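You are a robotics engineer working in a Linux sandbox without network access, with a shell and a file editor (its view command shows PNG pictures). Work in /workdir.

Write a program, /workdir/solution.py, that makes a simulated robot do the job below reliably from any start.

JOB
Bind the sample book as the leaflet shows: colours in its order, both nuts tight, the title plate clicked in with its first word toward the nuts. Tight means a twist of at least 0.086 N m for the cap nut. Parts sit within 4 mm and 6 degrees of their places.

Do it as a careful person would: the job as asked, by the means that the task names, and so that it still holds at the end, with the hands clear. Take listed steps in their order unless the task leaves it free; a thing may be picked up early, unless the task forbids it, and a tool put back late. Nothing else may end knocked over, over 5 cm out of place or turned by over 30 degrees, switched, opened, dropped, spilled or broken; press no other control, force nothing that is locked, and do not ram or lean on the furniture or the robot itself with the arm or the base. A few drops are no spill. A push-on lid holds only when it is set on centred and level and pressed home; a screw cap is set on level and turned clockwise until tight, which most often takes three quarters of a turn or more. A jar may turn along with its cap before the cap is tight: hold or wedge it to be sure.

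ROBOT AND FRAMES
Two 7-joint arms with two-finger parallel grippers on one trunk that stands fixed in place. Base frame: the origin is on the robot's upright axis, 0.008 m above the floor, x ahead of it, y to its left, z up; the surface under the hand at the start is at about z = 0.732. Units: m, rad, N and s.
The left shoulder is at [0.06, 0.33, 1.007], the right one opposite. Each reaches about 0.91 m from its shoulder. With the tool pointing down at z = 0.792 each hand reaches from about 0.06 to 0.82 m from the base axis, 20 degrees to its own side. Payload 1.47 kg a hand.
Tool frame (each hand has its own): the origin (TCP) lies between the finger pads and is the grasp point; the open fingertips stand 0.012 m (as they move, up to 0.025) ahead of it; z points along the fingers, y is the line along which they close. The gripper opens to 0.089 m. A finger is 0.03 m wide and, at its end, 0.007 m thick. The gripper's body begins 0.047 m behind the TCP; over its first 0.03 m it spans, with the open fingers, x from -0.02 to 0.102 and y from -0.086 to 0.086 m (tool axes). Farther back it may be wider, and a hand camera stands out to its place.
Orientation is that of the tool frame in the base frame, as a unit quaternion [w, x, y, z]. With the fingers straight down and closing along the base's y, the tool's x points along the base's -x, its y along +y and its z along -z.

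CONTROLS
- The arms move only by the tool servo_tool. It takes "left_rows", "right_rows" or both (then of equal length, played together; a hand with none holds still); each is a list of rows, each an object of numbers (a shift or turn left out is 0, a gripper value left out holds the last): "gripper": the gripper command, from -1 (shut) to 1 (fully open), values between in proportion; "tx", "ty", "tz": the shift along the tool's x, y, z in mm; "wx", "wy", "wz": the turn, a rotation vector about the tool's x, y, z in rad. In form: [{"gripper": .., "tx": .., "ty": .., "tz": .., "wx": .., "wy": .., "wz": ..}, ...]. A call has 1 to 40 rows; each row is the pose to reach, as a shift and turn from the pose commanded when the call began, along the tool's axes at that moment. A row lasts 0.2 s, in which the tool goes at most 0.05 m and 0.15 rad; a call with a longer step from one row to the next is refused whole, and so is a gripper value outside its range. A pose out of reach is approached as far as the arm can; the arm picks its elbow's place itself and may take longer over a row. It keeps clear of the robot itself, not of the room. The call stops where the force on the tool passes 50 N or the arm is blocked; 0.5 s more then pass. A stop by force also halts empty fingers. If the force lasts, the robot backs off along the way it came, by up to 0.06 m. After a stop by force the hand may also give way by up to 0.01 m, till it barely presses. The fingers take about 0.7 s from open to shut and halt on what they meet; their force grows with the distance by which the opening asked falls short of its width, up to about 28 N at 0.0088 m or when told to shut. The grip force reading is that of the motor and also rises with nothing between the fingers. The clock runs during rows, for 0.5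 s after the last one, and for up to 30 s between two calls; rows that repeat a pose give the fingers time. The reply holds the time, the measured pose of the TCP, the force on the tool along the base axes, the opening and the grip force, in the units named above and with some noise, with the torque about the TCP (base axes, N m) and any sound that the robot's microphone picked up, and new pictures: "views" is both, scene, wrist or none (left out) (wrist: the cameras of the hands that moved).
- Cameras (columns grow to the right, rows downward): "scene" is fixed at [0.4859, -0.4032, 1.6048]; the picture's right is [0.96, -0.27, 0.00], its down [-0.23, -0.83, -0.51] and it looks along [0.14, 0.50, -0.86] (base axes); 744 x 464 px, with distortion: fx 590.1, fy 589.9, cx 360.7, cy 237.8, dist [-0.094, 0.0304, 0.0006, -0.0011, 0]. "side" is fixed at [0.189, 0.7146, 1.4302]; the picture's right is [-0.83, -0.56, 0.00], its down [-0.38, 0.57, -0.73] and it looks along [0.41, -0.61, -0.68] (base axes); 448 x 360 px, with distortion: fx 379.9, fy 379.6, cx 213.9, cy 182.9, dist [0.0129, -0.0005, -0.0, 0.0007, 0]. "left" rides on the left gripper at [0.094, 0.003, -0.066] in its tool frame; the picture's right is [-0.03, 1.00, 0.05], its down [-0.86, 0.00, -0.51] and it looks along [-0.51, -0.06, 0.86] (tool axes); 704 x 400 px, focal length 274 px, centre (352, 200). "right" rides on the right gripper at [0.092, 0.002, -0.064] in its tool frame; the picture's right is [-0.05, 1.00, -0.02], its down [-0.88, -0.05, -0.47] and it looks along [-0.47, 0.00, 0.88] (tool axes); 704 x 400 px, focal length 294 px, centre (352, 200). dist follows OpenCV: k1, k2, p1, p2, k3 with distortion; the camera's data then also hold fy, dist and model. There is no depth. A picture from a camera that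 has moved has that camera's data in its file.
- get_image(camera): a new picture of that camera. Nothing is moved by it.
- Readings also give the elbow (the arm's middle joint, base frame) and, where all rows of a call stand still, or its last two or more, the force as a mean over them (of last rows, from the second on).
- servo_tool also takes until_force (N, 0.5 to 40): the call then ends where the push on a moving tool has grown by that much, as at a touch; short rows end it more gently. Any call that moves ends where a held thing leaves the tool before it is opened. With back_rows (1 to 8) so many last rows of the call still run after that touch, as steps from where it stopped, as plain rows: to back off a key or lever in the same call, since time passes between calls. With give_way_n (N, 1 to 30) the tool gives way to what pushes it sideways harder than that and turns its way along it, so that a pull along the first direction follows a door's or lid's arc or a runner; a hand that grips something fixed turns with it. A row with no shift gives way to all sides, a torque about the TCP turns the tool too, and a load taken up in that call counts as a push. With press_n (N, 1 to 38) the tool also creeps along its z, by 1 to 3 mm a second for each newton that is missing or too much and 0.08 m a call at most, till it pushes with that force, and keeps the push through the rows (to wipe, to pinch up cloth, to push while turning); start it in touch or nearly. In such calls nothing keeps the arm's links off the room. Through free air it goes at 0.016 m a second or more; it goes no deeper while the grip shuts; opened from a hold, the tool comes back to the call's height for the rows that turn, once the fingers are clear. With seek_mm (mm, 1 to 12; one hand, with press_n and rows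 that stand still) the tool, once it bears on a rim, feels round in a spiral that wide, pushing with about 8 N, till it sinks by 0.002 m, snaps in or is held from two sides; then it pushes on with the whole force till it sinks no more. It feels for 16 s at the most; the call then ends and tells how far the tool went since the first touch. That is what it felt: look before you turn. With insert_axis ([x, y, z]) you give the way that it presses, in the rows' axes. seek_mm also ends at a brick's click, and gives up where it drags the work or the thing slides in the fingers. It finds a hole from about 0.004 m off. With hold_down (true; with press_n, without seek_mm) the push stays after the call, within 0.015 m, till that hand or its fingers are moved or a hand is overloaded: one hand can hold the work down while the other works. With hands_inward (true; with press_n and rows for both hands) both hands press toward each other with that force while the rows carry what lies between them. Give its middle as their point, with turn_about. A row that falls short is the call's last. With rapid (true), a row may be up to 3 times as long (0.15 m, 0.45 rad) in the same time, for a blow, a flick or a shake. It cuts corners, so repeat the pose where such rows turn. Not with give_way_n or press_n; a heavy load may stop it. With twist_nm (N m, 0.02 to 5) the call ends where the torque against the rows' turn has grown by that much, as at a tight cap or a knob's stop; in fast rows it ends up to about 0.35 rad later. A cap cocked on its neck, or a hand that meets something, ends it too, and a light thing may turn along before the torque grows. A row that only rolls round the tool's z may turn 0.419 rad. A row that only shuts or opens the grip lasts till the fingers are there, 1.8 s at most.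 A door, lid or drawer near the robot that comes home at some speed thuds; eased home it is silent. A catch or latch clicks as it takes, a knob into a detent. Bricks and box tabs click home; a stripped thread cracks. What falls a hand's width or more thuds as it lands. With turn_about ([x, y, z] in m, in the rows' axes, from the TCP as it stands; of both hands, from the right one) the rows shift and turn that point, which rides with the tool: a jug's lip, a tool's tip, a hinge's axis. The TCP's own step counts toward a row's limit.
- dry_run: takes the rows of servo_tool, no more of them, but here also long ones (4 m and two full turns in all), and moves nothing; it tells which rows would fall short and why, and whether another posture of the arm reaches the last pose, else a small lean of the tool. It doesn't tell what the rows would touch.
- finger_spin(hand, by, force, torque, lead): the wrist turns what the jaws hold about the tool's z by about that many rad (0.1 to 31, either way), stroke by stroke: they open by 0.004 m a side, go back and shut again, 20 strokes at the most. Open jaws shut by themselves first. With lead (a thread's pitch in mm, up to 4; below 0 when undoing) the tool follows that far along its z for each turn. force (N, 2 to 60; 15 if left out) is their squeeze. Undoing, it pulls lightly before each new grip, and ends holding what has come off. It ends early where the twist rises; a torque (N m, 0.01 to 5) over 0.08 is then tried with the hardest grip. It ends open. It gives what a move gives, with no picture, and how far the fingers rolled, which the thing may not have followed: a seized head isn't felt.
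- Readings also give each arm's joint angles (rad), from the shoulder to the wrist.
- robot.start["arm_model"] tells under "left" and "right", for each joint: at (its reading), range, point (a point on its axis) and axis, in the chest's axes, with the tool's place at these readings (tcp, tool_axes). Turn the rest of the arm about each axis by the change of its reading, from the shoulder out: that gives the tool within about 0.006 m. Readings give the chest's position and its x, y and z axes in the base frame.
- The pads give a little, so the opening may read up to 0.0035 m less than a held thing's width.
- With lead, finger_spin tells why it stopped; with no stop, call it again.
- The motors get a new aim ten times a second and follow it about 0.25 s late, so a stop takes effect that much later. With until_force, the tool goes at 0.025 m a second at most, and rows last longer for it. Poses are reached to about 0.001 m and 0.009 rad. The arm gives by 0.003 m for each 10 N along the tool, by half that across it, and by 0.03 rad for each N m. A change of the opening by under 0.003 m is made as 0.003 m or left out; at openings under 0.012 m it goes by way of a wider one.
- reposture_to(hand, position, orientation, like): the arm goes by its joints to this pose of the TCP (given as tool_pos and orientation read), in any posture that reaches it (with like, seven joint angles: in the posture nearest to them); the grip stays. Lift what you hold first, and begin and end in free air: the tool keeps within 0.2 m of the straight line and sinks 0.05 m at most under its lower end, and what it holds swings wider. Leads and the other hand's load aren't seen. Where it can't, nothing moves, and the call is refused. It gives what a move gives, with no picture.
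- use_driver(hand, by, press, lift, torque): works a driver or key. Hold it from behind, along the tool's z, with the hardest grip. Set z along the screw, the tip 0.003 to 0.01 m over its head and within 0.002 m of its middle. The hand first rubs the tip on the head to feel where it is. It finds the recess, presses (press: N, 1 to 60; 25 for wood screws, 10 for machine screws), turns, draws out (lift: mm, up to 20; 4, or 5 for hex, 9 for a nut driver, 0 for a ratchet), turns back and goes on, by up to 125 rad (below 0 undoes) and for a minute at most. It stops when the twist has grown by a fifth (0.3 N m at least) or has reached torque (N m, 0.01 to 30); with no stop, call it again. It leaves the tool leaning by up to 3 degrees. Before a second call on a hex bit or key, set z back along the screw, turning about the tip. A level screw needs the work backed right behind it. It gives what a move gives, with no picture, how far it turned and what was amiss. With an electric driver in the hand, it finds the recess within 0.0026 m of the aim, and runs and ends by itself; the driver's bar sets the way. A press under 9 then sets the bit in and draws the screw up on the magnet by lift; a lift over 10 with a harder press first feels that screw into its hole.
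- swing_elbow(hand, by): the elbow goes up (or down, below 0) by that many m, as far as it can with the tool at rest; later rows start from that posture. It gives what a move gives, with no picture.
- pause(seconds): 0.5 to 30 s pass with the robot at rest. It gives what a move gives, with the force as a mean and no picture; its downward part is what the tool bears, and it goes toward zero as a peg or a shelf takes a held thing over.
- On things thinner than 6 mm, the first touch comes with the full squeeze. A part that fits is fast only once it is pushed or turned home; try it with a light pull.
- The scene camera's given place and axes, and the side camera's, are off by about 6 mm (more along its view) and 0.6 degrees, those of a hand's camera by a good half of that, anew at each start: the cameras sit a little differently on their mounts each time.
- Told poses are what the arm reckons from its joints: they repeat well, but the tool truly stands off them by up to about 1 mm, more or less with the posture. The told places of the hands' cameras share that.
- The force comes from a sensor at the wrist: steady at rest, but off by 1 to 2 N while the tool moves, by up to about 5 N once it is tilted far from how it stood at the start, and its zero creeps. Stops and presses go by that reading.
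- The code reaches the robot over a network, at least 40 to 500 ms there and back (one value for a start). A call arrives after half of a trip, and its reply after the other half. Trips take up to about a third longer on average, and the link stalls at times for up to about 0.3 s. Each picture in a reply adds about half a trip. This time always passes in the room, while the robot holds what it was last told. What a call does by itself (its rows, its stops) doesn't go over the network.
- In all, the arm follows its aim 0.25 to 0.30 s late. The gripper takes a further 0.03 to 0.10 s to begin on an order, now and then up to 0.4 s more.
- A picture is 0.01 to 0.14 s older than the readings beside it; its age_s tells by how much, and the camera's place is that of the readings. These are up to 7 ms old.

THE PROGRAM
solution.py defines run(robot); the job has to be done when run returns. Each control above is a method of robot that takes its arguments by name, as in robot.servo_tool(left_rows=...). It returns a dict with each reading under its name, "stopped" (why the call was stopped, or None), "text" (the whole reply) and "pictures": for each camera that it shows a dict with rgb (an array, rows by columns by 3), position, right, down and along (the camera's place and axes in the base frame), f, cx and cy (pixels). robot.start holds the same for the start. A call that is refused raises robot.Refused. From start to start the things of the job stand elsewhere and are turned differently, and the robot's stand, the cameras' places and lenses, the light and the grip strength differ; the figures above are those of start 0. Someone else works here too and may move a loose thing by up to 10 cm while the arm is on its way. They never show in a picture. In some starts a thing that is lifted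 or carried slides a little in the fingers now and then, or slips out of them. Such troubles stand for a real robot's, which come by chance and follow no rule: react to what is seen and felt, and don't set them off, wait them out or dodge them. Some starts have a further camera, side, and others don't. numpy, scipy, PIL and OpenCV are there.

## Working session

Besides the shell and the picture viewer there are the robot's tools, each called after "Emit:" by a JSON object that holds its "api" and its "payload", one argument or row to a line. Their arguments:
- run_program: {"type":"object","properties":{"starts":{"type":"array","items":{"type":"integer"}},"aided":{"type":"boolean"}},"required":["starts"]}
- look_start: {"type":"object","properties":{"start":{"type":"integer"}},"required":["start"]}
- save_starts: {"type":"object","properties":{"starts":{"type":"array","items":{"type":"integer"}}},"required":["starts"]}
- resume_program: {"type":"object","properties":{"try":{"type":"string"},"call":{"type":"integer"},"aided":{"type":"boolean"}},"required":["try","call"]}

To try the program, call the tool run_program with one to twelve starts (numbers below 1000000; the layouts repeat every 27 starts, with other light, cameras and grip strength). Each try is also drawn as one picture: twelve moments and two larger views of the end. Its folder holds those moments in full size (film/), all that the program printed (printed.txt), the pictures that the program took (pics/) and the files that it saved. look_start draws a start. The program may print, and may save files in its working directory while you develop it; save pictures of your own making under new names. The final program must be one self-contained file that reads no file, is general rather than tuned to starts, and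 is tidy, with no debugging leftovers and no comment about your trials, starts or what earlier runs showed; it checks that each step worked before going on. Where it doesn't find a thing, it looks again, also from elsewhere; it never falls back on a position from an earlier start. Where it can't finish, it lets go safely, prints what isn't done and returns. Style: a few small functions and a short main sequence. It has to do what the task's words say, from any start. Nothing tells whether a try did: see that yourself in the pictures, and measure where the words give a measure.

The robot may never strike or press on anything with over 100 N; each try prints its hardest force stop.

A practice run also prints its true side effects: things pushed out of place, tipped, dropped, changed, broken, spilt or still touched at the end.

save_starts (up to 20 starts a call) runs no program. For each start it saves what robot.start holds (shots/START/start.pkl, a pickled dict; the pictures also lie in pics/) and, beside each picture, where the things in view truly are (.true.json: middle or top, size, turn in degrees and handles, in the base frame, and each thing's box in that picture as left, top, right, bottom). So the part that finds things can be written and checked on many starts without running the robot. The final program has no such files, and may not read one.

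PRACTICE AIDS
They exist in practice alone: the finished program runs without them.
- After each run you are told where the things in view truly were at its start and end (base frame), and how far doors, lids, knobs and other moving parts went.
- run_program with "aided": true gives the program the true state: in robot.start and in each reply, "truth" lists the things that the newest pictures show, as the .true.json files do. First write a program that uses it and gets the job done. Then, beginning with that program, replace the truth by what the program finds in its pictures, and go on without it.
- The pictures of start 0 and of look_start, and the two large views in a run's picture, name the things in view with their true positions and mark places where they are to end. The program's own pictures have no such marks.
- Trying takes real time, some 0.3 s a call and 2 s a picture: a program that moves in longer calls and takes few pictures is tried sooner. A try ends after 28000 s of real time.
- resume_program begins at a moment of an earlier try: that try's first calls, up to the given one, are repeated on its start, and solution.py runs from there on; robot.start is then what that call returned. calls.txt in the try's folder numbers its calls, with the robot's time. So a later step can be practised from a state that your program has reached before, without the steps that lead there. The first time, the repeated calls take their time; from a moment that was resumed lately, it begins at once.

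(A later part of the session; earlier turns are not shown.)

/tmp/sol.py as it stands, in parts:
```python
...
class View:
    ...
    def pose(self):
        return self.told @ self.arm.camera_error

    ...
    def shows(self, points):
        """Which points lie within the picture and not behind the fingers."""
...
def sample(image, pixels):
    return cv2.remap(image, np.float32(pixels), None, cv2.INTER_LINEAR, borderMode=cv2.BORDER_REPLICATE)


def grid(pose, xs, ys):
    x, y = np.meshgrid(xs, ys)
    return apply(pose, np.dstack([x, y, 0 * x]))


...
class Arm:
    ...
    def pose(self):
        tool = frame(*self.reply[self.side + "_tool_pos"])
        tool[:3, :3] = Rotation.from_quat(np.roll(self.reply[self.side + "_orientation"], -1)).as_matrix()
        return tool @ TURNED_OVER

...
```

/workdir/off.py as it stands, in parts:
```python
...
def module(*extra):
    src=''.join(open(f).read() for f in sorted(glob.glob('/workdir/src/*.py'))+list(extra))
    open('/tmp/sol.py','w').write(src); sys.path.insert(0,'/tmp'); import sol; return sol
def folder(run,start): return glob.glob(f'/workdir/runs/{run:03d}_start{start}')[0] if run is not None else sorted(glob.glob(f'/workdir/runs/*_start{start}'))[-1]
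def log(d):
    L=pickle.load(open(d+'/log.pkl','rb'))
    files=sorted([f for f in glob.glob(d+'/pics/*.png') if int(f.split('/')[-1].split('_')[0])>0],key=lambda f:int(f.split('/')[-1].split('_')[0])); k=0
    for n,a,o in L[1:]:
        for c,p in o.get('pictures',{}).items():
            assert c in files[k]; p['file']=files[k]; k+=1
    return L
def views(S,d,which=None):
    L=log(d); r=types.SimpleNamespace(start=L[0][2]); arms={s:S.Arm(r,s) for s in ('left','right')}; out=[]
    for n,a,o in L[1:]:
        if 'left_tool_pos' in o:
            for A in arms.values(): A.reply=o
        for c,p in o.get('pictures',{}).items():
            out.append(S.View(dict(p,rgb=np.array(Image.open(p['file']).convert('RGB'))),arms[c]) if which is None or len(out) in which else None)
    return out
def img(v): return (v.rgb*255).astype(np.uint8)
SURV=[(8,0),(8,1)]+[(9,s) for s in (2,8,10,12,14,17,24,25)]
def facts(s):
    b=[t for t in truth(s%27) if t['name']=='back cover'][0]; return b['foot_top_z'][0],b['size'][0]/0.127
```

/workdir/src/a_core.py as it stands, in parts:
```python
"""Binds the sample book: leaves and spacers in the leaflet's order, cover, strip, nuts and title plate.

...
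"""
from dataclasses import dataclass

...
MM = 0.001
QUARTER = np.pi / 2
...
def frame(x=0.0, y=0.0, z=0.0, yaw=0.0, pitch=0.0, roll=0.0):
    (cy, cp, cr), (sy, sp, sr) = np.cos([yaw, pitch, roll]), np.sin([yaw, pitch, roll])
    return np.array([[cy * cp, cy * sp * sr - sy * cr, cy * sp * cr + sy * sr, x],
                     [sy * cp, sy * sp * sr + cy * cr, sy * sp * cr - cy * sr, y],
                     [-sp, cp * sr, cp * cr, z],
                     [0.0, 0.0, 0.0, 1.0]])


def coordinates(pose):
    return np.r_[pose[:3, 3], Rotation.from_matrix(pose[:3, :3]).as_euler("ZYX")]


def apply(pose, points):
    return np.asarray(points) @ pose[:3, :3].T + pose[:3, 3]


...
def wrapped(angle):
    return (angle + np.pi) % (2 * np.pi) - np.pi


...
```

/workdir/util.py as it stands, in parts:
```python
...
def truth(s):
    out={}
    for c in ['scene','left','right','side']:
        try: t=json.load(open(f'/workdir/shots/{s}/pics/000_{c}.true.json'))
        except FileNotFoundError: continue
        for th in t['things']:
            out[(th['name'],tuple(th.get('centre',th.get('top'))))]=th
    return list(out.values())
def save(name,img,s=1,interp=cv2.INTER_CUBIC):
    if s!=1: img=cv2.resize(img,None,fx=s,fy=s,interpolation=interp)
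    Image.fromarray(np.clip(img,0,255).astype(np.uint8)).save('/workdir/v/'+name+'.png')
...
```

View /workdir/v/a.png

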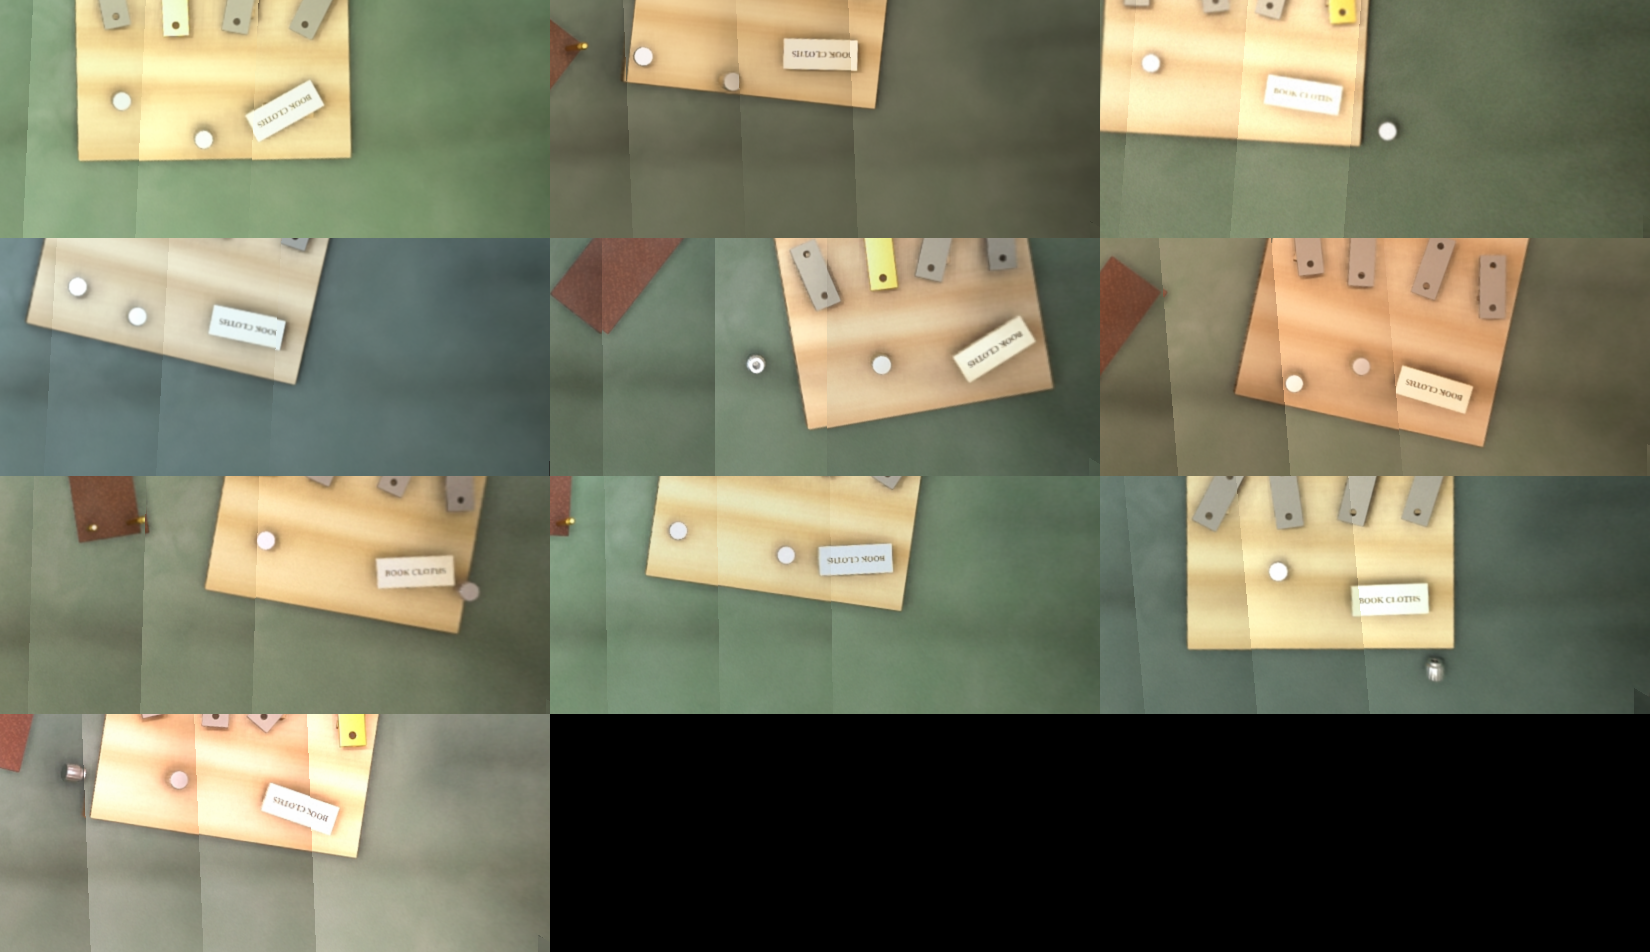

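View /workdir/v/b.png

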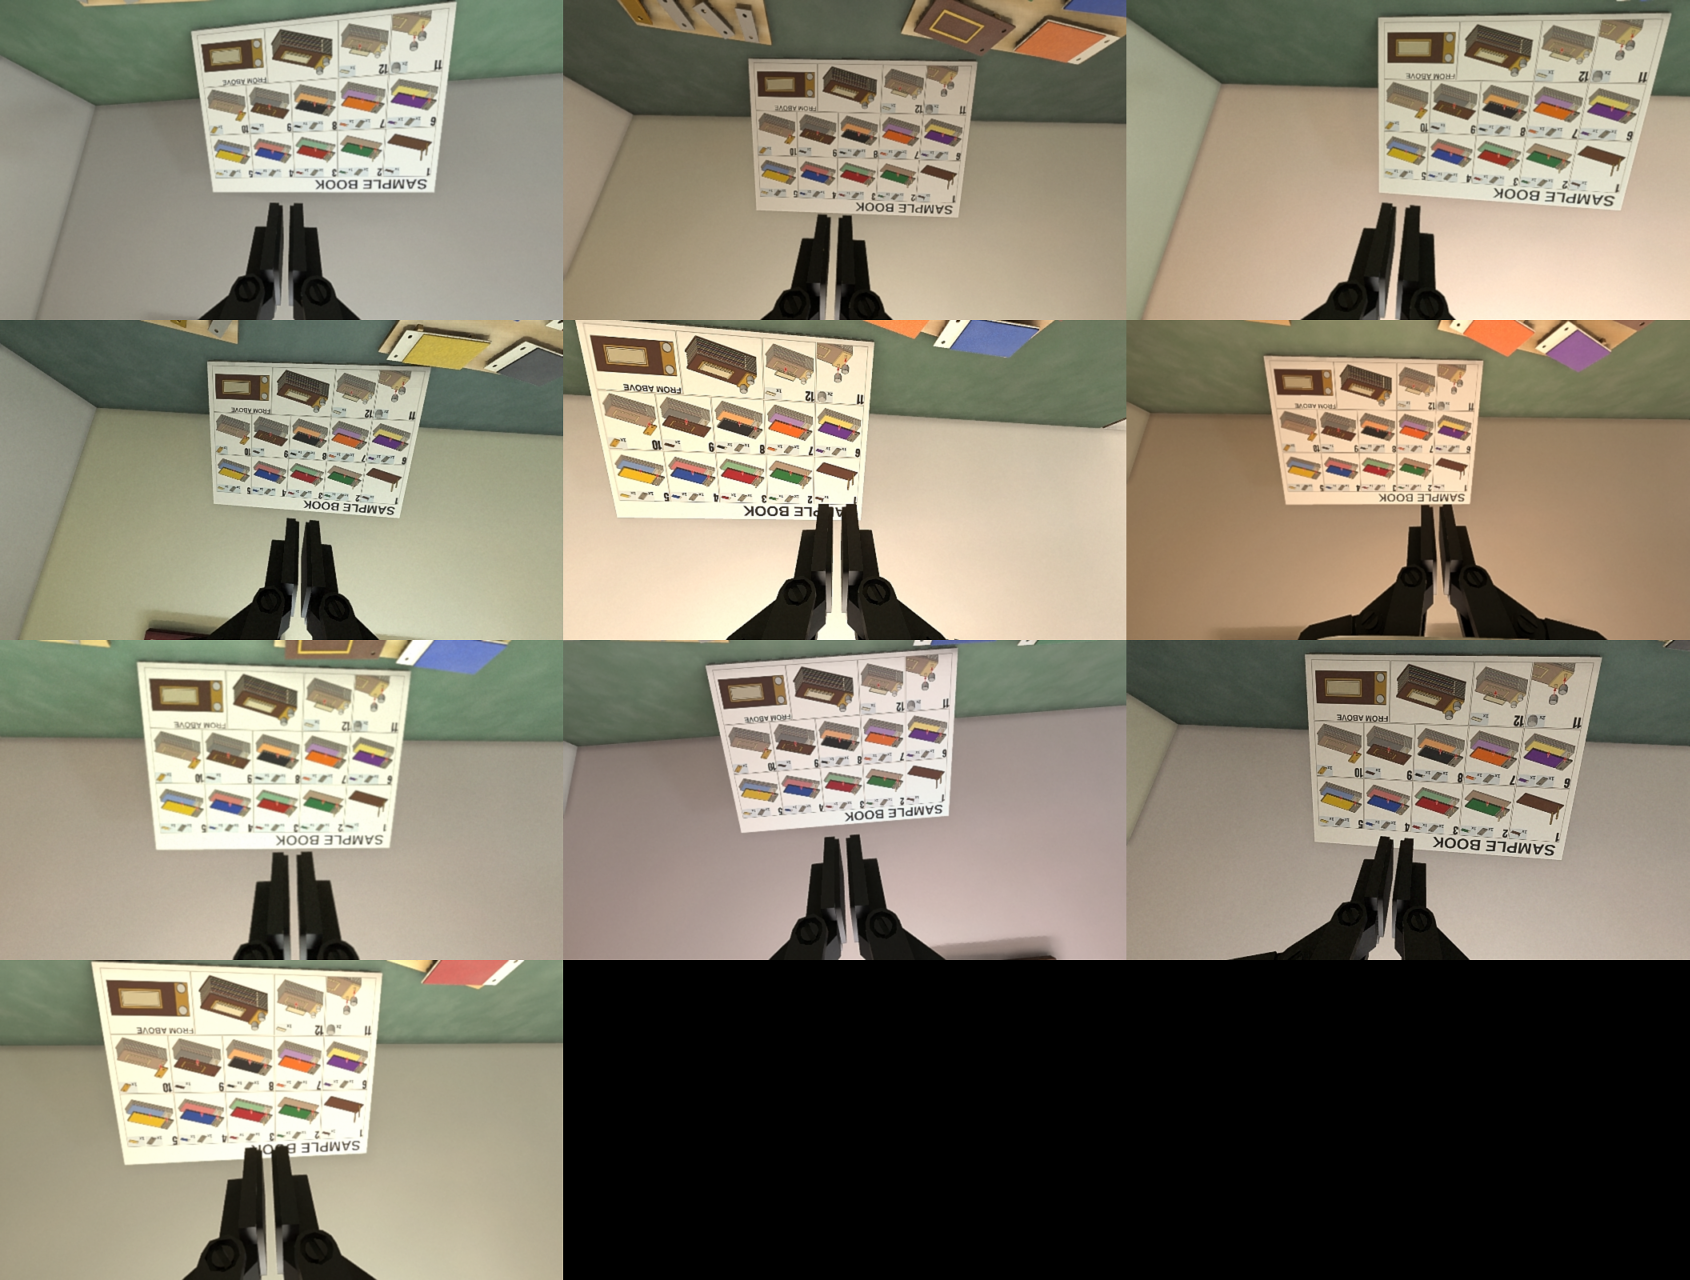

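```bash
cd /workdir && cat > src/c_vision.py <<'E'

# ---------------------------------------------------------------- shapes, in mm at nominal size

SLABS = {  # near end, far end, half width, thickness
    "back cover": (-10.3, 115.8, 26.6, 3.3),
    "front cover": (-10.3, 115.8, 26.6, 3.3),
    "leaf": (-10.4, 114.5, 26.0, 2.0),
    "spacer": (-10.4, 10.4, 26.0, 2.7),
    "brass strip": (-10.4, 10.4, 26.0, 2.7),
    "title plate": (-11.7, 11.7, 30.0, 3.5),
}
POSTS = (-17.26, 17.26)
POST_RADIUS, POST_TOP, HOLE_RADIUS = 2.25, 51.8, 2.7
CLOTH_START, CLOTH_TOP = 14.6, 4.7
FRAME_MIDDLE, FRAME_TOP = 66.2, 5.3


@dataclass
class Part:
    kind: str
    pose: np.ndarray
    unit: float  # metres for each nominal millimetre
    quality: float = 0.0
    colour: np.ndarray = None
    layers: tuple = ()  # what is threaded on its posts

    @property
    def middle(self):
        near, far = SLABS.get(self.kind, (0, 0))[:2]
        return apply(self.pose, [self.unit * (near + far) / 2, 0, 0])

    @property
    def height(self):
        return sum(SLABS[kind][3] for kind in (self.kind, *self.layers))


def line(a, b):
    """Points along an edge, each with the edge's direction."""
    a, b = np.array(a, float), np.array(b, float)
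    count = int(np.clip(norm(b - a) / 1.5, 4, 20))
    return np.c_[np.linspace(a, b, count + 2)[1:-1], np.tile((b - a) / norm(b - a), (count, 1))]


def arc(x, y, z, radius, facing=0.0, span=2 * np.pi):
    count = int(span * (3 + radius / 2))
    angle = facing + span * ((np.arange(count) + 0.5) / count - 0.5)
    c, s = np.cos(angle), np.sin(angle)
    return np.c_[x + radius * c, y + radius * s, z + 0 * c, -s, c, 0 * c]


def box(eye, near, far, half, low, top):
    """The four sides of a box: their upper edges, and the lower ones of those that face the eye."""
    sides = [((near, -half), (near, half), eye[0] < near), ((near, -half), (far, -half), eye[1] < -half),
             ((near, half), (far, half), eye[1] > half), ((far, -half), (far, half), eye[0] > far)]
    return [np.vstack([line((*a, z), (*b, z)) for z in {top, low if facing else top}]) for a, b, facing in sides]


def flanks(eye, y, radius, low, top):
    """The two outlines of an upright cylinder."""
    toward = np.arctan2(eye[1] - y, eye[0])
    graze = np.arccos(min(radius / np.hypot(eye[0], eye[1] - y), 1))
    feet = [(radius * np.cos(a), y + radius * np.sin(a)) for a in (toward - graze, toward + graze)]
    return np.vstack([line((*foot, low), (*foot, top)) for foot in feet])


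def post(eye, y, foot):
    away = np.arctan2(y - eye[1], -eye[0])
    return np.vstack([flanks(eye, y, POST_RADIUS, foot, POST_TOP - 2), arc(0, y, POST_TOP, 1.2, away, 3),
                      arc(0, y, foot, POST_RADIUS, away + np.pi, 2)])


def edges(part, eye):
    """The part's edges as seen from the eye, feature by feature."""
    near, far, half, top = SLABS[part.kind]
    holes = [arc(0, y, top, HOLE_RADIUS) for y in POSTS]
    outline = box(eye, near, far, half, 0, top)
    if part.kind == "leaf":
        cloth = box(eye, CLOTH_START, far - 0.6, half - 0.6, CLOTH_TOP - 0.7, CLOTH_TOP - 0.7)
        return [np.vstack(box(eye, near, CLOTH_START, half, 0, top)[:3])] + cloth + holes
    if part.kind == "front cover":
        rims = [box(eye, FRAME_MIDDLE - a, FRAME_MIDDLE + a, b, FRAME_TOP, FRAME_TOP) for a, b in ((33.2, 15), (30.1, 11.9))]
        return outline + [np.vstack(rim) for rim in rims] + [np.vstack(holes)]
    if part.kind == "back cover":
        return outline + [post(eye, y, top) for y in POSTS]
    return outline if part.kind == "title plate" else outline + holes


# ---------------------------------------------------------------- fitting shapes to pictures

def visible_edges(view, part, covered=None):
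    """The edge points that the view shows, and the number of the feature that each belongs to."""
    features = edges(part, apply(inv(part.pose), view.pose[:3, 3]) / part.unit)
    points = np.vstack(features)
    numbers = np.repeat(np.arange(len(features)), [len(feature) for feature in features])
    seen = view.shows(apply(part.pose, points[:, :3] * part.unit))
    return points[seen], numbers[seen]


def projected(view, part, points):
    """Edge points as pixels, with unit vectors along and across the edge."""
    pixels = view.pixels(apply(part.pose, points[:, :3] * part.unit))
    along = view.pixels(apply(part.pose, (points[:, :3] + 0.1 * points[:, 3:]) * part.unit)) - pixels
    along /= norm(along, axis=1, keepdims=True) + 1e-12
    return pixels, along, along[:, ::-1] * [1, -1]


def contrast(view, spots, across, along):
    """How fast the colour changes at the spots in the direction across."""
    rise = sum(sample(view.lab, spots + (k * along + 0.75 * across)[:, None])
               - sample(view.lab, spots + (k * along - 0.75 * across)[:, None]) for k in (-1, 0, 1))
    return norm(rise, axis=2) / 4.5


def nearest_edges(view, pixels, along, across, reach):
    """How far across from each pixel the picture has an edge, and how sure that is."""
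    steps = np.arange(-2.5 * reach - 1, 2.5 * reach + 1.1, 0.5)
    strength = contrast(view, pixels[:, None] + steps[:, None] * across[:, None], across, along)
    before, here, after = strength[:, :-2], strength[:, 1:-1], strength[:, 2:]
    peak = (here > before) & (here >= after)
    offset = steps[1:-1] + 0.25 * peak * (after - before) / np.maximum(2 * here - before - after, 1e-6)
    sure = peak * here ** 2 / (here ** 2 + 4) * np.exp(-0.5 * (offset / reach) ** 2)
    best = np.arange(len(pixels)), (sure * here).argmax(1)
    return offset[best], sure[best]


def quality(views, part):
    """From 0 to 1: how well the pictures have edges along each of the part's features."""
    scores = []
    for view in views:
        points, numbers = visible_edges(view, part)
        if len(points) < 20:
            return 0.0
        pixels, along, across = projected(view, part, points)
        good, bad = (contrast(view, pixels[:, None], a, b)[:, 0] ** 2 for a, b in ((across, along), (along, across)))
        agreement = (good - bad) / (good + bad + 1)
        scores += [agreement[numbers == n].mean() for n in set(numbers) if (numbers == n).sum() >= 6]
    return float(np.exp(np.log(np.maximum(scores, 0.03)).mean())) if scores else 0.0


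def fit(views, part, spread, reach=3.0, calibrating=False):
    """The part, moved till its edges lie on those in the views.

    The spread tells how far off its six coordinates may be. When calibrating, the part's size
    and the error in the camera's place are found too.
    """
    camera_spread = [0.04] + [3 * MM] * 3 + [0.006] * 3
    spread = np.r_[spread, camera_spread if calibrating else np.zeros(7)]
    basis = np.diag(spread)[spread > 0]
    state = np.zeros(len(basis))

    def moved(change):
        return replace(part, pose=part.pose @ frame(*change[:6]), unit=part.unit * (1 + change[6]))

    def pixels_after(view, points, change):
        there = moved(change)
        return view.pixels(apply(there.pose, points[:, :3] * there.unit), frame(*change[7:]))

    for width in np.r_[np.geomspace(reach, 0.8, 6), 0.8]:
        stiffness, pull, change = np.eye(len(basis)), -state, state @ basis
        for view in views:
            points = visible_edges(view, moved(change))[0]
            if len(points):
                pixels = pixels_after(view, points, change)
                _, along, across = projected(view, moved(change), points)
                offset, sure = nearest_edges(view, pixels, along, across, width)
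                slopes = np.array([((pixels_after(view, points, change + 1e-3 * b) - pixels) * across).sum(1)
                                   for b in basis]) / 1e-3
                stiffness = stiffness + (slopes * sure) @ slopes.T / (3 * width) ** 2
                pull = pull + slopes @ (sure * offset) / (3 * width) ** 2
        state = state + np.linalg.solve(stiffness, pull)
    if calibrating:
        views[0].arm.camera_error = views[0].arm.camera_error @ frame(*(state @ basis)[7:])
    found = moved(state @ basis)
    return replace(found, quality=quality(views, found))


LYING_FLAT = (4 * MM, 4 * MM, 5 * MM, 0.08, 0, 0)


def best(parts):
    return max(parts, key=lambda part: part.quality)


def edge_field(view, points):
    """The picture's edges on a grid of points, as complex numbers of twice their normal's angle."""
    lab = cv2.GaussianBlur(sample(view.lab, view.pixels(points)), (0, 0), 0.7)
    rise = np.gradient(lab, axis=1) + 1j * np.gradient(lab, axis=0)
    return view.shows(points) * (rise ** 2).sum(2) / ((np.abs(rise) ** 2).sum(2) + 4)


def rectangles(view, height, length, width, most):
    """The middles of the level rectangles of this size that stand out best."""
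    cell = max(length / 80, 0.9 * MM)
    level = frame(*view.pose[:2, 3], height, coordinates(view.hand)[3])
    above = view.pose[2, 3] - height
    points = grid(level, np.arange(-0.2 * above, 1.25 * above, cell), np.arange(-1.25 * above, 1.25 * above, cell))
    margin = int(0.6 * length / cell) + 3
    field = np.pad(edge_field(view, points), margin).astype(np.complex64)
    field = np.dstack([field.real, field.imag])
    y, x = np.mgrid[-margin:margin + 1, -margin:margin + 1]
    yaws, scores = np.radians(np.arange(0, 180, 4)), []
    for yaw in yaws:
        u = np.abs(x * np.cos(yaw) + y * np.sin(yaw)) - length / 2 / cell
        v = np.abs(y * np.cos(yaw) - x * np.sin(yaw)) - width / 2 / cell
        ends, sides = np.exp(-u ** 2 / 4) * (v < 0), np.exp(-v ** 2 / 2) * (u < 0)
        kernel = (0.4 * ends / ends.sum() - 0.6 * sides / sides.sum())[..., None] * [np.cos(2 * yaw), np.sin(2 * yaw)]
        scores.append(cv2.matchTemplate(field, np.float32(kernel), cv2.TM_CCORR))
    score, yaw = np.max(scores, 0), yaws[np.argmax(scores, 0)]
    for _ in range(most):
        _, top, _, (column, row) = cv2.minMaxLoc(score)
        if top < 0.4:
            return
        cv2.circle(score, (column, row), int(0.5 * width / cell), 0, -1)
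        yield frame(*points[row, column], coordinates(level)[3] + yaw[row, column])


def patch(view, part, xs, ys, z, image=None):
    """The picture's colours on a grid of the part's own points."""
    points = grid(part.pose @ frame(z=z * part.unit), np.multiply(xs, part.unit), np.multiply(ys, part.unit))
    return sample(view.rgb if image is None else image, view.pixels(points))


def flat_parts(view, kinds, height, unit, most=12):
    """The parts of these like-sized kinds that lie at about this height."""
    near, far, half, top = np.multiply(SLABS[kinds[0]], unit)
    crosswise = far - near < 2 * half
    found = []
    for middle in rectangles(view, height + top, *sorted([far - near, 2 * half], reverse=True), most):
        poses = [middle @ frame(yaw=yaw) @ frame(-(near + far) / 2, 0, -top) for yaw in ([QUARTER] if crosswise else [0, np.pi])]
        part = best(fit([view], Part(kind, pose, unit), LYING_FLAT) for kind in kinds for pose in poses)
        found.append(part)
    return found

E
sed -i 's/^from dataclasses import dataclass$/from dataclasses import dataclass, replace/' src/a_core.py
cat >> off.py <<'E'
def over(S,v,parts,k=1.0,im=None,text=True):
    im=cv2.resize(img(v),None,fx=k,fy=k,interpolation=cv2.INTER_CUBIC) if im is None else im
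    for p in parts:
        P=S.visible_edges(v,p)[0]
        if not len(P): continue
        u=(S.projected(v,p,P)[0]+0.5)*k-0.5
        for q in np.round(u).astype(int): cv2.circle(im,tuple(q.tolist()),1 if k>1.5 else 0,(0,255,255) if p.quality>0.5 else (255,0,255),-1)
        if text: cv2.putText(im,'%s %.2f'%(p.kind[:2],p.quality),tuple((u.mean(0)-[25,0]).astype(int).tolist()),0,0.45,(255,0,0),1)
    return im
def zoom(S,v,parts,size=390,pad=10,text=''):
    U=[S.projected(v,p,P)[0] for p in parts for P in [S.visible_edges(v,p)[0]] if len(P)]
    if not U: return np.zeros((size,size,3),np.uint8)
    u=np.vstack(U); lo=u.min(0)-pad; hi=u.max(0)+pad; s=size/(hi-lo).max(); lo=(lo+hi)/2-size/s/2
    im=cv2.warpAffine(img(v),np.array([[s,0,-lo[0]*s],[0,s,-lo[1]*s]]),(size,size),flags=cv2.INTER_CUBIC)
    for k,u in enumerate(U):
        for q in np.round((u-lo)*s).astype(int): cv2.circle(im,tuple(q.tolist()),1,[(0,255,255),(255,0,255)][k%2],-1)
    cv2.putText(im,text+' '+' '.join('%.2f'%p.quality for p in parts),(3,14),0,0.5,(255,0,0),1)
    return im
E
cat > /tmp/t.py <<'E'
import sys; sys.path.insert(0,'/workdir')
from off import *
S=module(); ims=[]; good={}; bad={}
for r,s in SURV:
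    V=views(S,folder(r,s)); z,k=facts(s); T=truth(s); t0=time.time()
    for i,v in enumerate(V):
        if i==0: continue
        F=S.flat_parts(v,['leaf','front cover','back cover'],z+(0.017 if i<4 else 0),k*1e-3) if i<6 else S.flat_parts(v,['spacer'],z+0.017,k*1e-3)+S.flat_parts(v,['title plate'],z+0.017,k*1e-3,4)
        for p in F:
            t=min(T,key=lambda t:np.linalg.norm(p.middle[:2]-t['centre'][:2])); d=p.middle-t['centre']; dy=np.degrees(S.wrapped(S.coordinates(p.pose)[3]-np.radians(t['yaw'])))
            if p.kind=='spacer': dy=(dy+90)%180-90
            ok=np.linalg.norm(d[:2])<0.012 and p.kind in t['name'] and abs(dy)<6
            (good if ok else bad).setdefault(p.kind,[]).append((round(p.quality,2),s,i))
        if s in (0,25) and i in (2,4,7,8): ims.append(over(S,v,F))
    print(s,round(time.time()-t0,1),end='; ')
for k in set(good)|set(bad):
    g=sorted(good.get(k,[])); print('\n',k,len(g),'good',np.percentile([a[0] for a in g] or [0],[0,10,25,50,90]),'bad',sorted(bad.get(k,[]))[::-1][:8])
save('a',tile(ims,2))
E
python /tmp/t.py
```

```text
0 16.7; 1 15.0; 2 16.2; 8 15.7; 10 13.8; 12 16.5; 14 16.3; 17 14.4; 24 12.0; 25 14.6; 
 leaf 161 good [0.26 0.89 0.95 0.97 0.99] bad [(0.98, 2, 1), (0.95, 10, 1), (0.88, 24, 4), (0.87, 1, 4), (0.87, 1, 4), (0.85, 17, 4), (0.83, 24, 4), (0.74, 0, 4)]

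 back cover 23 good [0.37  0.514 0.835 0.89  0.938] bad [(0.91, 25, 2), (0.84, 0, 1), (0.72, 0, 4), (0.54, 17, 5), (0.51, 10, 3), (0.47, 2, 2), (0.47, 0, 5), (0.46, 8, 4)]

 front cover 20 good [0.53  0.888 0.92  0.94  0.961] bad [(0.61, 17, 4), (0.5, 14, 4), (0.43, 0, 4), (0.42, 0, 5), (0.41, 0, 4), (0.39, 8, 5), (0.39, 2, 4), (0.36, 8, 1)]

 spacer 186 good [0.16  0.88  0.91  0.93  0.955] bad [(0.99, 14, 9), (0.98, 25, 6), (0.98, 14, 7), (0.98, 14, 6), (0.98, 10, 6), (0.97, 24, 6), (0.97, 10, 7), (0.97, 1, 6)]

 title plate 0 good [0. 0. 0. 0. 0.] bad [(0.99, 24, 6), (0.99, 17, 6), (0.99, 12, 6), (0.99, 1, 8), (0.99, 1, 7), (0.98, 25, 7), (0.98, 24, 7), (0.98, 17, 7)]
```

View /workdir/v/a.png

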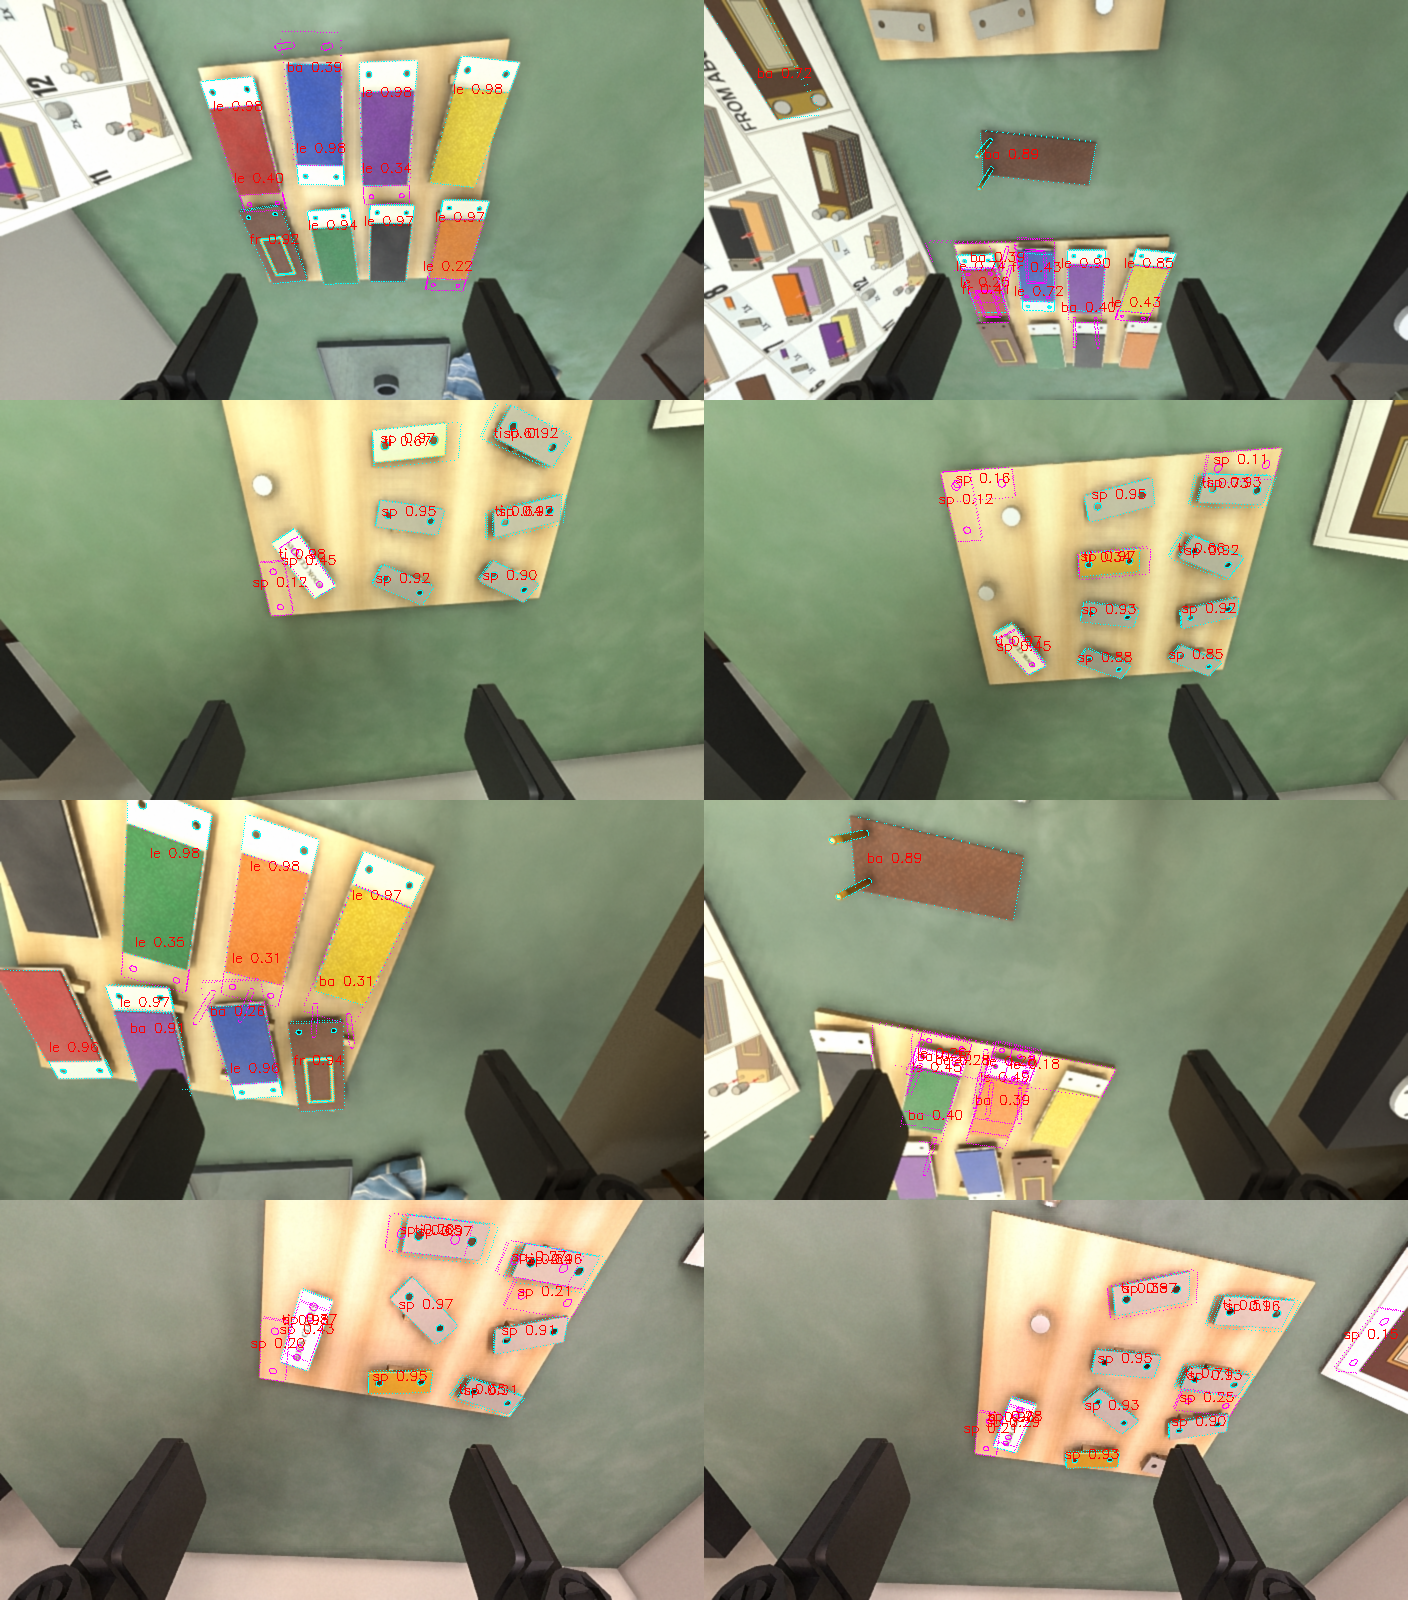

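```bash
cd /workdir && cat > /tmp/t.py <<'E'
import sys; sys.path.insert(0,'/workdir')
from off import *
from scipy.optimize import least_squares
S=module(); ims=[]
C={24:(2,2,[(1305,654),(1601,657),(1561,859),(1315,845)]),12:(2,1,[(1264,356),(1483,360),(1470,503),(1286,504)]),0:(0,0,[(191,30),(456,2),(435,192),(213,192)]),14:(0,2,[(137,662),(409,671),(390,847),(156,849)]),1:(1,0,[(749,59),(976,61),(959,217),(756,210)]),2:(2,0,[(1379,17),(1671,13),(1620,209),(1379,192)])}
for s,(i,j,c) in C.items():
    v=views(S,folder(None,s),[0])[0]; z,k=facts(s); u=(np.array(c)+.5)/0.8-.5-[704*i,400*j]
    pose=lambda x:S.frame(x[0],x[1],z,x[2],-x[3])
    f=lambda x:(v.pixels(S.apply(pose(x),[[0,-x[4],0],[0,x[4],0],[x[5],x[4],0],[x[5],-x[4],0]]))-u).ravel()
    o=least_squares(f,[0.8,0.1,0,1,0.17,0.25]); x=o.x; print(s,k,np.round(x,3),np.round(o.fun,1))
    if s in (24,12):
        im=(S.sample(v.rgb,v.pixels(S.grid(pose(x),np.linspace(x[5],0,600),np.linspace(x[4],-x[4],800)).transpose(1,0,2)))*255).astype(np.uint8); ims.append(im)
save('a',tile(ims,2))
E
python /tmp/t.py
```

```text
24 1.0236220472440944 [0.81  0.117 0.044 1.056 0.209 0.303] [-0.   0.2 -0.  -0.1 -0.1  1.9  0.2 -2.1]
12 0.968503937007874 [ 0.862 -0.002 -0.104  1.047  0.194  0.277] [-0.1 -0.1 -0.1  0.1  0.1 -0.   0.1  0. ]
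0 1.0 [0.82  0.111 0.085 1.058 0.205 0.293] [ 0.7  0.5  0.4 -0.4 -0.6  0.3 -0.8 -0.3]
14 1.0078740157480315 [ 0.871  0.07  -0.102  1.061  0.207  0.296] [ 0.3  0.1  0.3 -0.1 -0.3 -0.8 -0.3  0.7]
1 1.0078740157480315 [0.858 0.115 0.064 1.067 0.206 0.295] [-0.1 -0.1 -0.1  0.1  0.1 -0.3  0.1  0.3]
2 0.984251968503937 [0.833 0.21  0.094 1.044 0.201 0.288] [-0.2 -0.1 -0.1  0.   0.   0.4  0.3 -0.4]
```

View /workdir/v/a.png

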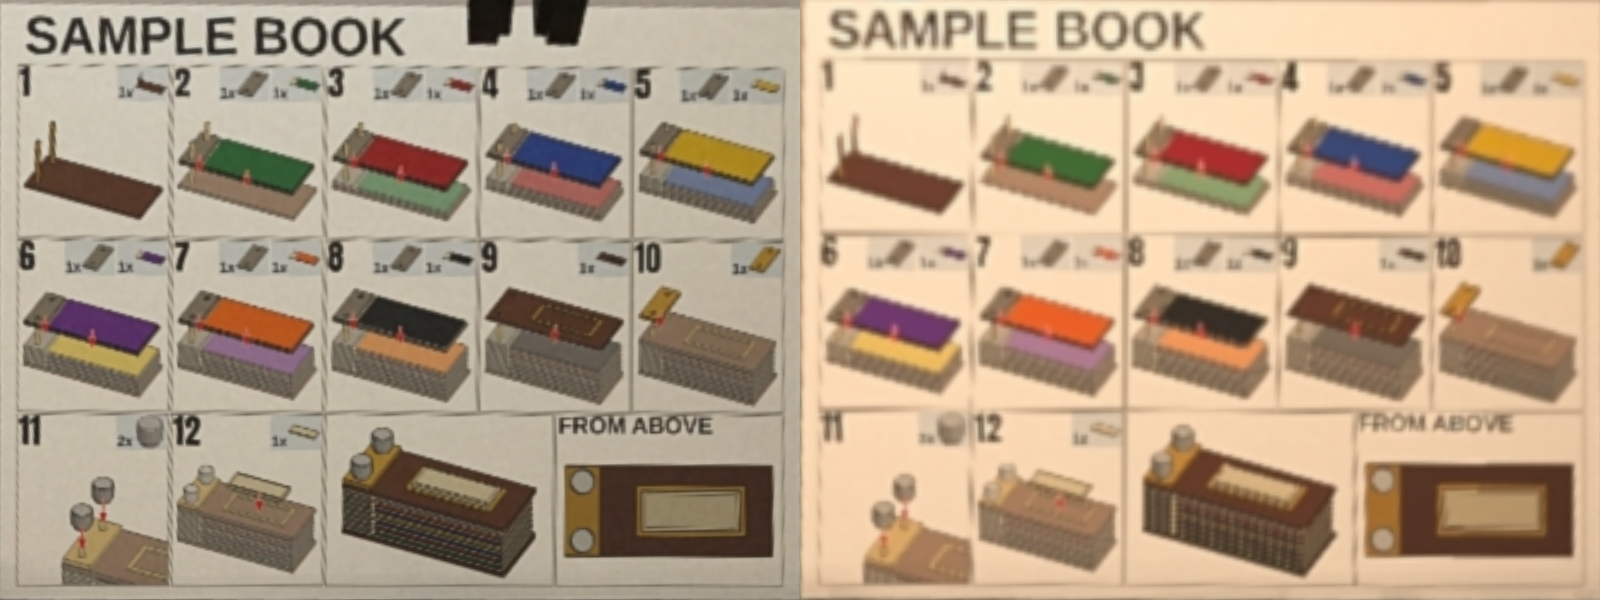

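```bash
cd /workdir && cat > /tmp/t.py <<'E'
import sys; sys.path.insert(0,'/workdir')
from off import *
S=module()
def outl(t,k):
    L,W=(10.4,26) if t['name']=='spacer' else (62.7,26.3)
    u=np.linspace(-1,1,130); P=np.vstack([np.c_[u*L,0*u+W],np.c_[u*L,0*u-W],np.c_[0*u+L,u*W],np.c_[0*u-L,u*W]])
    return S.apply(pose(t),np.c_[P,0*P[:,0]]*k/1000)
pose=lambda t:S.frame(*t['centre'],np.radians(t['yaw']))
for s in range(27):
    T=truth(s); z,k=facts(s); names=['green','red','blue','yellow','purple','orange','black','front']
    L=[[t for t in T if t['name'].startswith(n)][0] for n in names]; o=[]
    for i,t in enumerate(L[:-1]):
        P=S.apply(S.inv(pose(t)),np.vstack([outl(u,k) for u in L[i+1:]]))*1000
        m=np.abs(P[:,0]+2)<17; g=np.abs(P[m,1]).min()-26*k if m.any() else 99
        if g<20:o.append((names[i],round(g)))
    sp=[t for t in T if t['name']=='spacer']
    for t in sp:
        P=S.apply(S.inv(pose(t)),np.vstack([outl(u,k) for u in sp if u is not t]))*1000
        m=np.abs(P[:,0])<17; g=np.abs(P[m,1]).min()-26*k if m.any() else 99
        if g<24:o.append(('sp',round(g)))
    print(s,o,end=' | ')
E
python /tmp/t.py
```

```text
0 [('green', 17), ('blue', 17)] | 1 [('blue', 20), ('yellow', 15), ('sp', 21), ('sp', 13), ('sp', 20)] | 2 [('green', 19)] | 3 [('green', 18), ('red', 18), ('yellow', 17)] | 4 [('green', 15), ('red', 17), ('blue', 16), ('yellow', 15), ('purple', 17), ('orange', 14), ('sp', 23)] | 5 [('green', 17), ('sp', 21), ('sp', 20)] | 6 [('green', 18), ('red', 16), ('yellow', 16), ('purple', 17), ('black', 16), ('sp', 18), ('sp', 23), ('sp', 19)] | 7 [('green', 19)] | 8 [] | 9 [] | 10 [('yellow', 19), ('black', 19)] | 11 [('red', 18), ('blue', 19), ('sp', 24), ('sp', 23)] | 12 [] | 13 [('green', 18), ('yellow', 19)] | 14 [('green', 18),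 ('red', 18), ('yellow', 19), ('purple', 13)] | 15 [('red', 17), ('blue', 17), ('orange', 18), ('black', 18), ('sp', 22), ('sp', 21), ('sp', 22), ('sp', 22)] | 16 [('green', 15), ('red', 18), ('blue', 19), ('yellow', 15), ('orange', 14), ('sp', 22), ('sp', 21)] | 17 [] | 18 [('sp', 21)] | 19 [] | 20 [('green', 19), ('orange', 19)] | 21 [] | 22 [] | 23 [('yellow', 18), ('sp', 23), ('sp', 23), ('sp', 22)] | 24 [('green', 17)] | 25 [('blue', 17), ('sp', 22), ('sp', 23), ('sp', 16)] | 26 [] | 
```

```bash
cd /workdir && python - <<'E'
import re
p='src/c_vision.py'; s=open(p).read()
s=s.replace('''    "title plate": (-11.7, 11.7, 30.0, 3.5),
''','''    "title plate": (-11.7, 11.7, 30.0, 3.5),
    "leaflet": (0.0, 293.0, 204.0, 0.0),
''')
s=s.replace('''FRAME_MIDDLE, FRAME_TOP = 66.2, 5.3
''','''FRAME_MIDDLE, FRAME_TOP = 66.2, 5.3
PANEL_ROWS, PANEL_COLUMNS = (261.2, 176.7, 91.8), np.linspace(195, -195, 6)  # the leaflet's ruled lines
LEAF_COUNT = 7
''')
s=s.replace('''    if part.kind == "back cover":
        return outline + [post(eye, y, top) for y in POSTS]
''','''    if part.kind == "back cover":
        if part.layers:
            outline = [np.vstack(box(eye, *SLABS["spacer"][:3], part.height, part.height)[:3])]
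        return outline + [post(eye, y, part.height) for y in POSTS]
    if part.kind == "leaflet":
        return outline
''')
s=s.replace("def visible_edges(view, part, covered=None):","def visible_edges(view, part):")
s=s.replace("LYING_FLAT = (4 * MM, 4 * MM, 5 * MM, 0.08, 0, 0)","LYING_FLAT = (5 * MM, 5 * MM, 8 * MM, 0.08, 0, 0)\nSURE = 0.8")
s=s[:s.index("def flat_parts")]+'''def whole(view, part):
    near, far, half, _ = np.multiply(SLABS[part.kind], part.unit)
    return view.shows(grid(part.pose, np.linspace(near, far, 8), np.linspace(-half, half, 5))).mean() > 0.9


def face_colour(view, part):
    near, far, _, top = SLABS[part.kind]
    return np.median(patch(view, part, np.linspace(-7, 7, 9) + (near + far) / 2, np.linspace(-9, 9, 9), top), (0, 1))


def flat_parts(view, kinds, height, unit, most=12):
    """The parts of these like-sized kinds that lie level at about this height."""
    near, far, half, top = np.multiply(SLABS[kinds[0]], unit)
    yaws = [QUARTER] if far - near < 2 * half else [0, np.pi]
    found = []
    for middle in rectangles(view, height + top, *sorted([far - near, 2 * half], reverse=True), most):
        if all(norm(middle[:2, 3] - other.middle[:2]) > half for other in found):
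            poses = [middle @ frame(yaw=yaw) @ frame(-(near + far) / 2, 0, -top) for yaw in yaws]
            part = best(fit([view], Part(kind, pose, unit), LYING_FLAT) for kind in kinds for pose in poses)
            if part.quality > SURE and whole(view, part):
                found.append(replace(part, colour=face_colour(view, part)))
    return found


def tint(colour):
    """A colour with its brightness left out."""
    return colour / np.max(colour, axis=-1, keepdims=True)


def brassy(colour):
    red, green, blue = colour + 0.02
    return np.log(green ** 2 / (red * blue)) > 0.25


def find_leaflet(view, table):
    """The standing leaflet, found by its pattern of drawings and blank paper."""
    panels = [(x, y - 39, 0) for x in PANEL_ROWS[1:] for y in PANEL_COLUMNS[:-1]]
    ink = [np.add(panel, (*spot, 0)) for panel in panels for spot in ((37, 20), (30, 0), (24, -20))]
    ink += [(x, y, 0) for x in (-9, 42) for y in (10, -20, -50, -108, -182)] + [(-9, 100, 0), (-9, 190, 0)]
    paper = [np.add(panel, (*spot, 0)) for panel in panels for spot in ((60, -22), (8, 25), (4, 0))]
    paper += [(6, y, 0) for y in range(-190, 110, 40)] + [(60, 180, 0), (65, -55, 0), (45, -78, 0)]
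    points, pattern = np.vstack(ink + paper) * MM, np.r_[np.zeros(len(ink)), np.ones(len(paper))]
    feet = grid(frame(z=table), np.arange(0.68, 1.02, 0.005), np.arange(-0.25, 0.4, 0.008)).reshape(-1, 3)
    blank = cv2.GaussianBlur(view.rgb.min(2), (0, 0), 1.5)
    guesses = []
    for yaw in np.arange(-0.4, 0.41, 0.04):
        for size in (0.94, 0.98, 1.02, 1.06):
            leaning = frame(yaw=yaw, pitch=-1.055)
            values = sample(blank, view.pixels(feet[:, None] + apply(leaning, points * size)))
            match = values @ (pattern - pattern.mean()) / (values.std(1) + 0.03)
            guesses.append(Part("leaflet", frame(*feet[match.argmax()]) @ leaning, size * MM, match.max()))
    return fit([view], best(guesses), (8 * MM, 8 * MM, 8 * MM, 0.01, 0.02, 0.03), reach=4)


def leaflet_colours(view, leaflet):
    """The colour of the leaf that each step adds, against the white of the paper."""
    colours = []
    for step in range(1, LEAF_COUNT + 1):
        x, y, spot = PANEL_ROWS[1 + step // 5], PANEL_COLUMNS[step % 5] - 39, np.linspace(-4, 4, 7)
        cloth = np.median(patch(view, leaflet, x + 38 + 1.2 * step + spot, y - 9 + 2 * spot, 0), (0, 1))
        colours.append(cloth / np.median(patch(view, leaflet, x + 61 + spot / 2, y - 22 + spot, 0), (0, 1)))
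    return np.array(colours)

'''
open(p,'w').write(s)
E
cat > /tmp/t.py <<'E'
import sys; sys.path.insert(0,'/workdir')
from off import *
S=module(); ims=[]
np.set_printoptions(precision=2,suppress=True,linewidth=200)
for r,s in SURV:
    V=views(S,folder(r,s)); z,k=facts(s); T=truth(s); t0=time.time()
    lf=S.find_leaflet(V[0],0.74); C=S.leaflet_colours(V[0],lf); t1=time.time()-t0
    L={}
    for v in V[1:4]:
        for p in S.flat_parts(v,['leaf','front cover'],z+0.01,k*1e-3):
            t=min(T,key=lambda t:np.linalg.norm(p.middle[:2]-t['centre'][:2])); L.setdefault(t['name'][:3],[]).append(p)
    N=['gre','red','blu','yel','pur','ora','bla']; R=np.array([L[n][0].colour for n in N]); Rw=R/R.mean(0)*C.mean(0)
    D=np.linalg.norm(S.tint(C)[:,None]-S.tint(Rw),axis=2)
    within=max(np.linalg.norm(S.tint(p.colour)-S.tint(L[n][0].colour)) for n in N for p in L[n]); E=np.linalg.norm(S.tint(R)[:,None]-S.tint(R),axis=2)
    B=[np.log((c[1])**2/c[0]/c[2]) for v in V[6:] for p in S.flat_parts(v,['spacer'],z+0.01,k*1e-3) for c in [p.colour+0.02]]
    print(s,'q%.2f %.1fs'%(lf.quality,t1),[len(L[n]) for n in N+['fro']],'match %.2f other %.2f | within %.2f between %.2f'%(np.diag(D).max(),(D+9*np.eye(7)).min(),within,(E+9*np.eye(7)).min()),len(B),np.sort(B)[[0,-5,-4,-3,-2,-1]])
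    ims.append(zoom(S,V[0],[lf],300))
save('a',tile(ims,5))
E
python /tmp/t.py
```

```text
0 q0.99 2.3s [2, 2, 2, 2, 2, 2, 2, 2] match 0.13 other 0.21 | within 0.08 between 0.22 21 [0.15 0.16 0.17 0.23 0.84 0.87]
1 q0.99 2.0s [2, 2, 3, 2, 2, 1, 2, 2] match 0.16 other 0.21 | within 0.18 between 0.23 17 [0.04 0.05 0.05 0.05 0.62 0.65]
2 q0.99 2.1s [2, 2, 2, 2, 3, 1, 1, 2] match 0.15 other 0.20 | within 0.15 between 0.22 16 [0.06 0.07 0.08 0.68 0.72 0.73]
8 q0.66 2.1s [2, 2, 2, 2, 2, 1, 2, 1] match 0.07 other 0.21 | within 0.09 between 0.23 17 [0.03 0.05 0.05 0.05 0.05 0.57]Traceback (most recent call last):
  File "/tmp/t.py", line 12, in <module>
    N=['gre','red','blu','yel','pur','ora','bla']; R=np.array([L[n][0].colour for n in N]); Rw=R/R.mean(0)*C.mean(0)
                                                               ~^^^
KeyError: 'ora'
```

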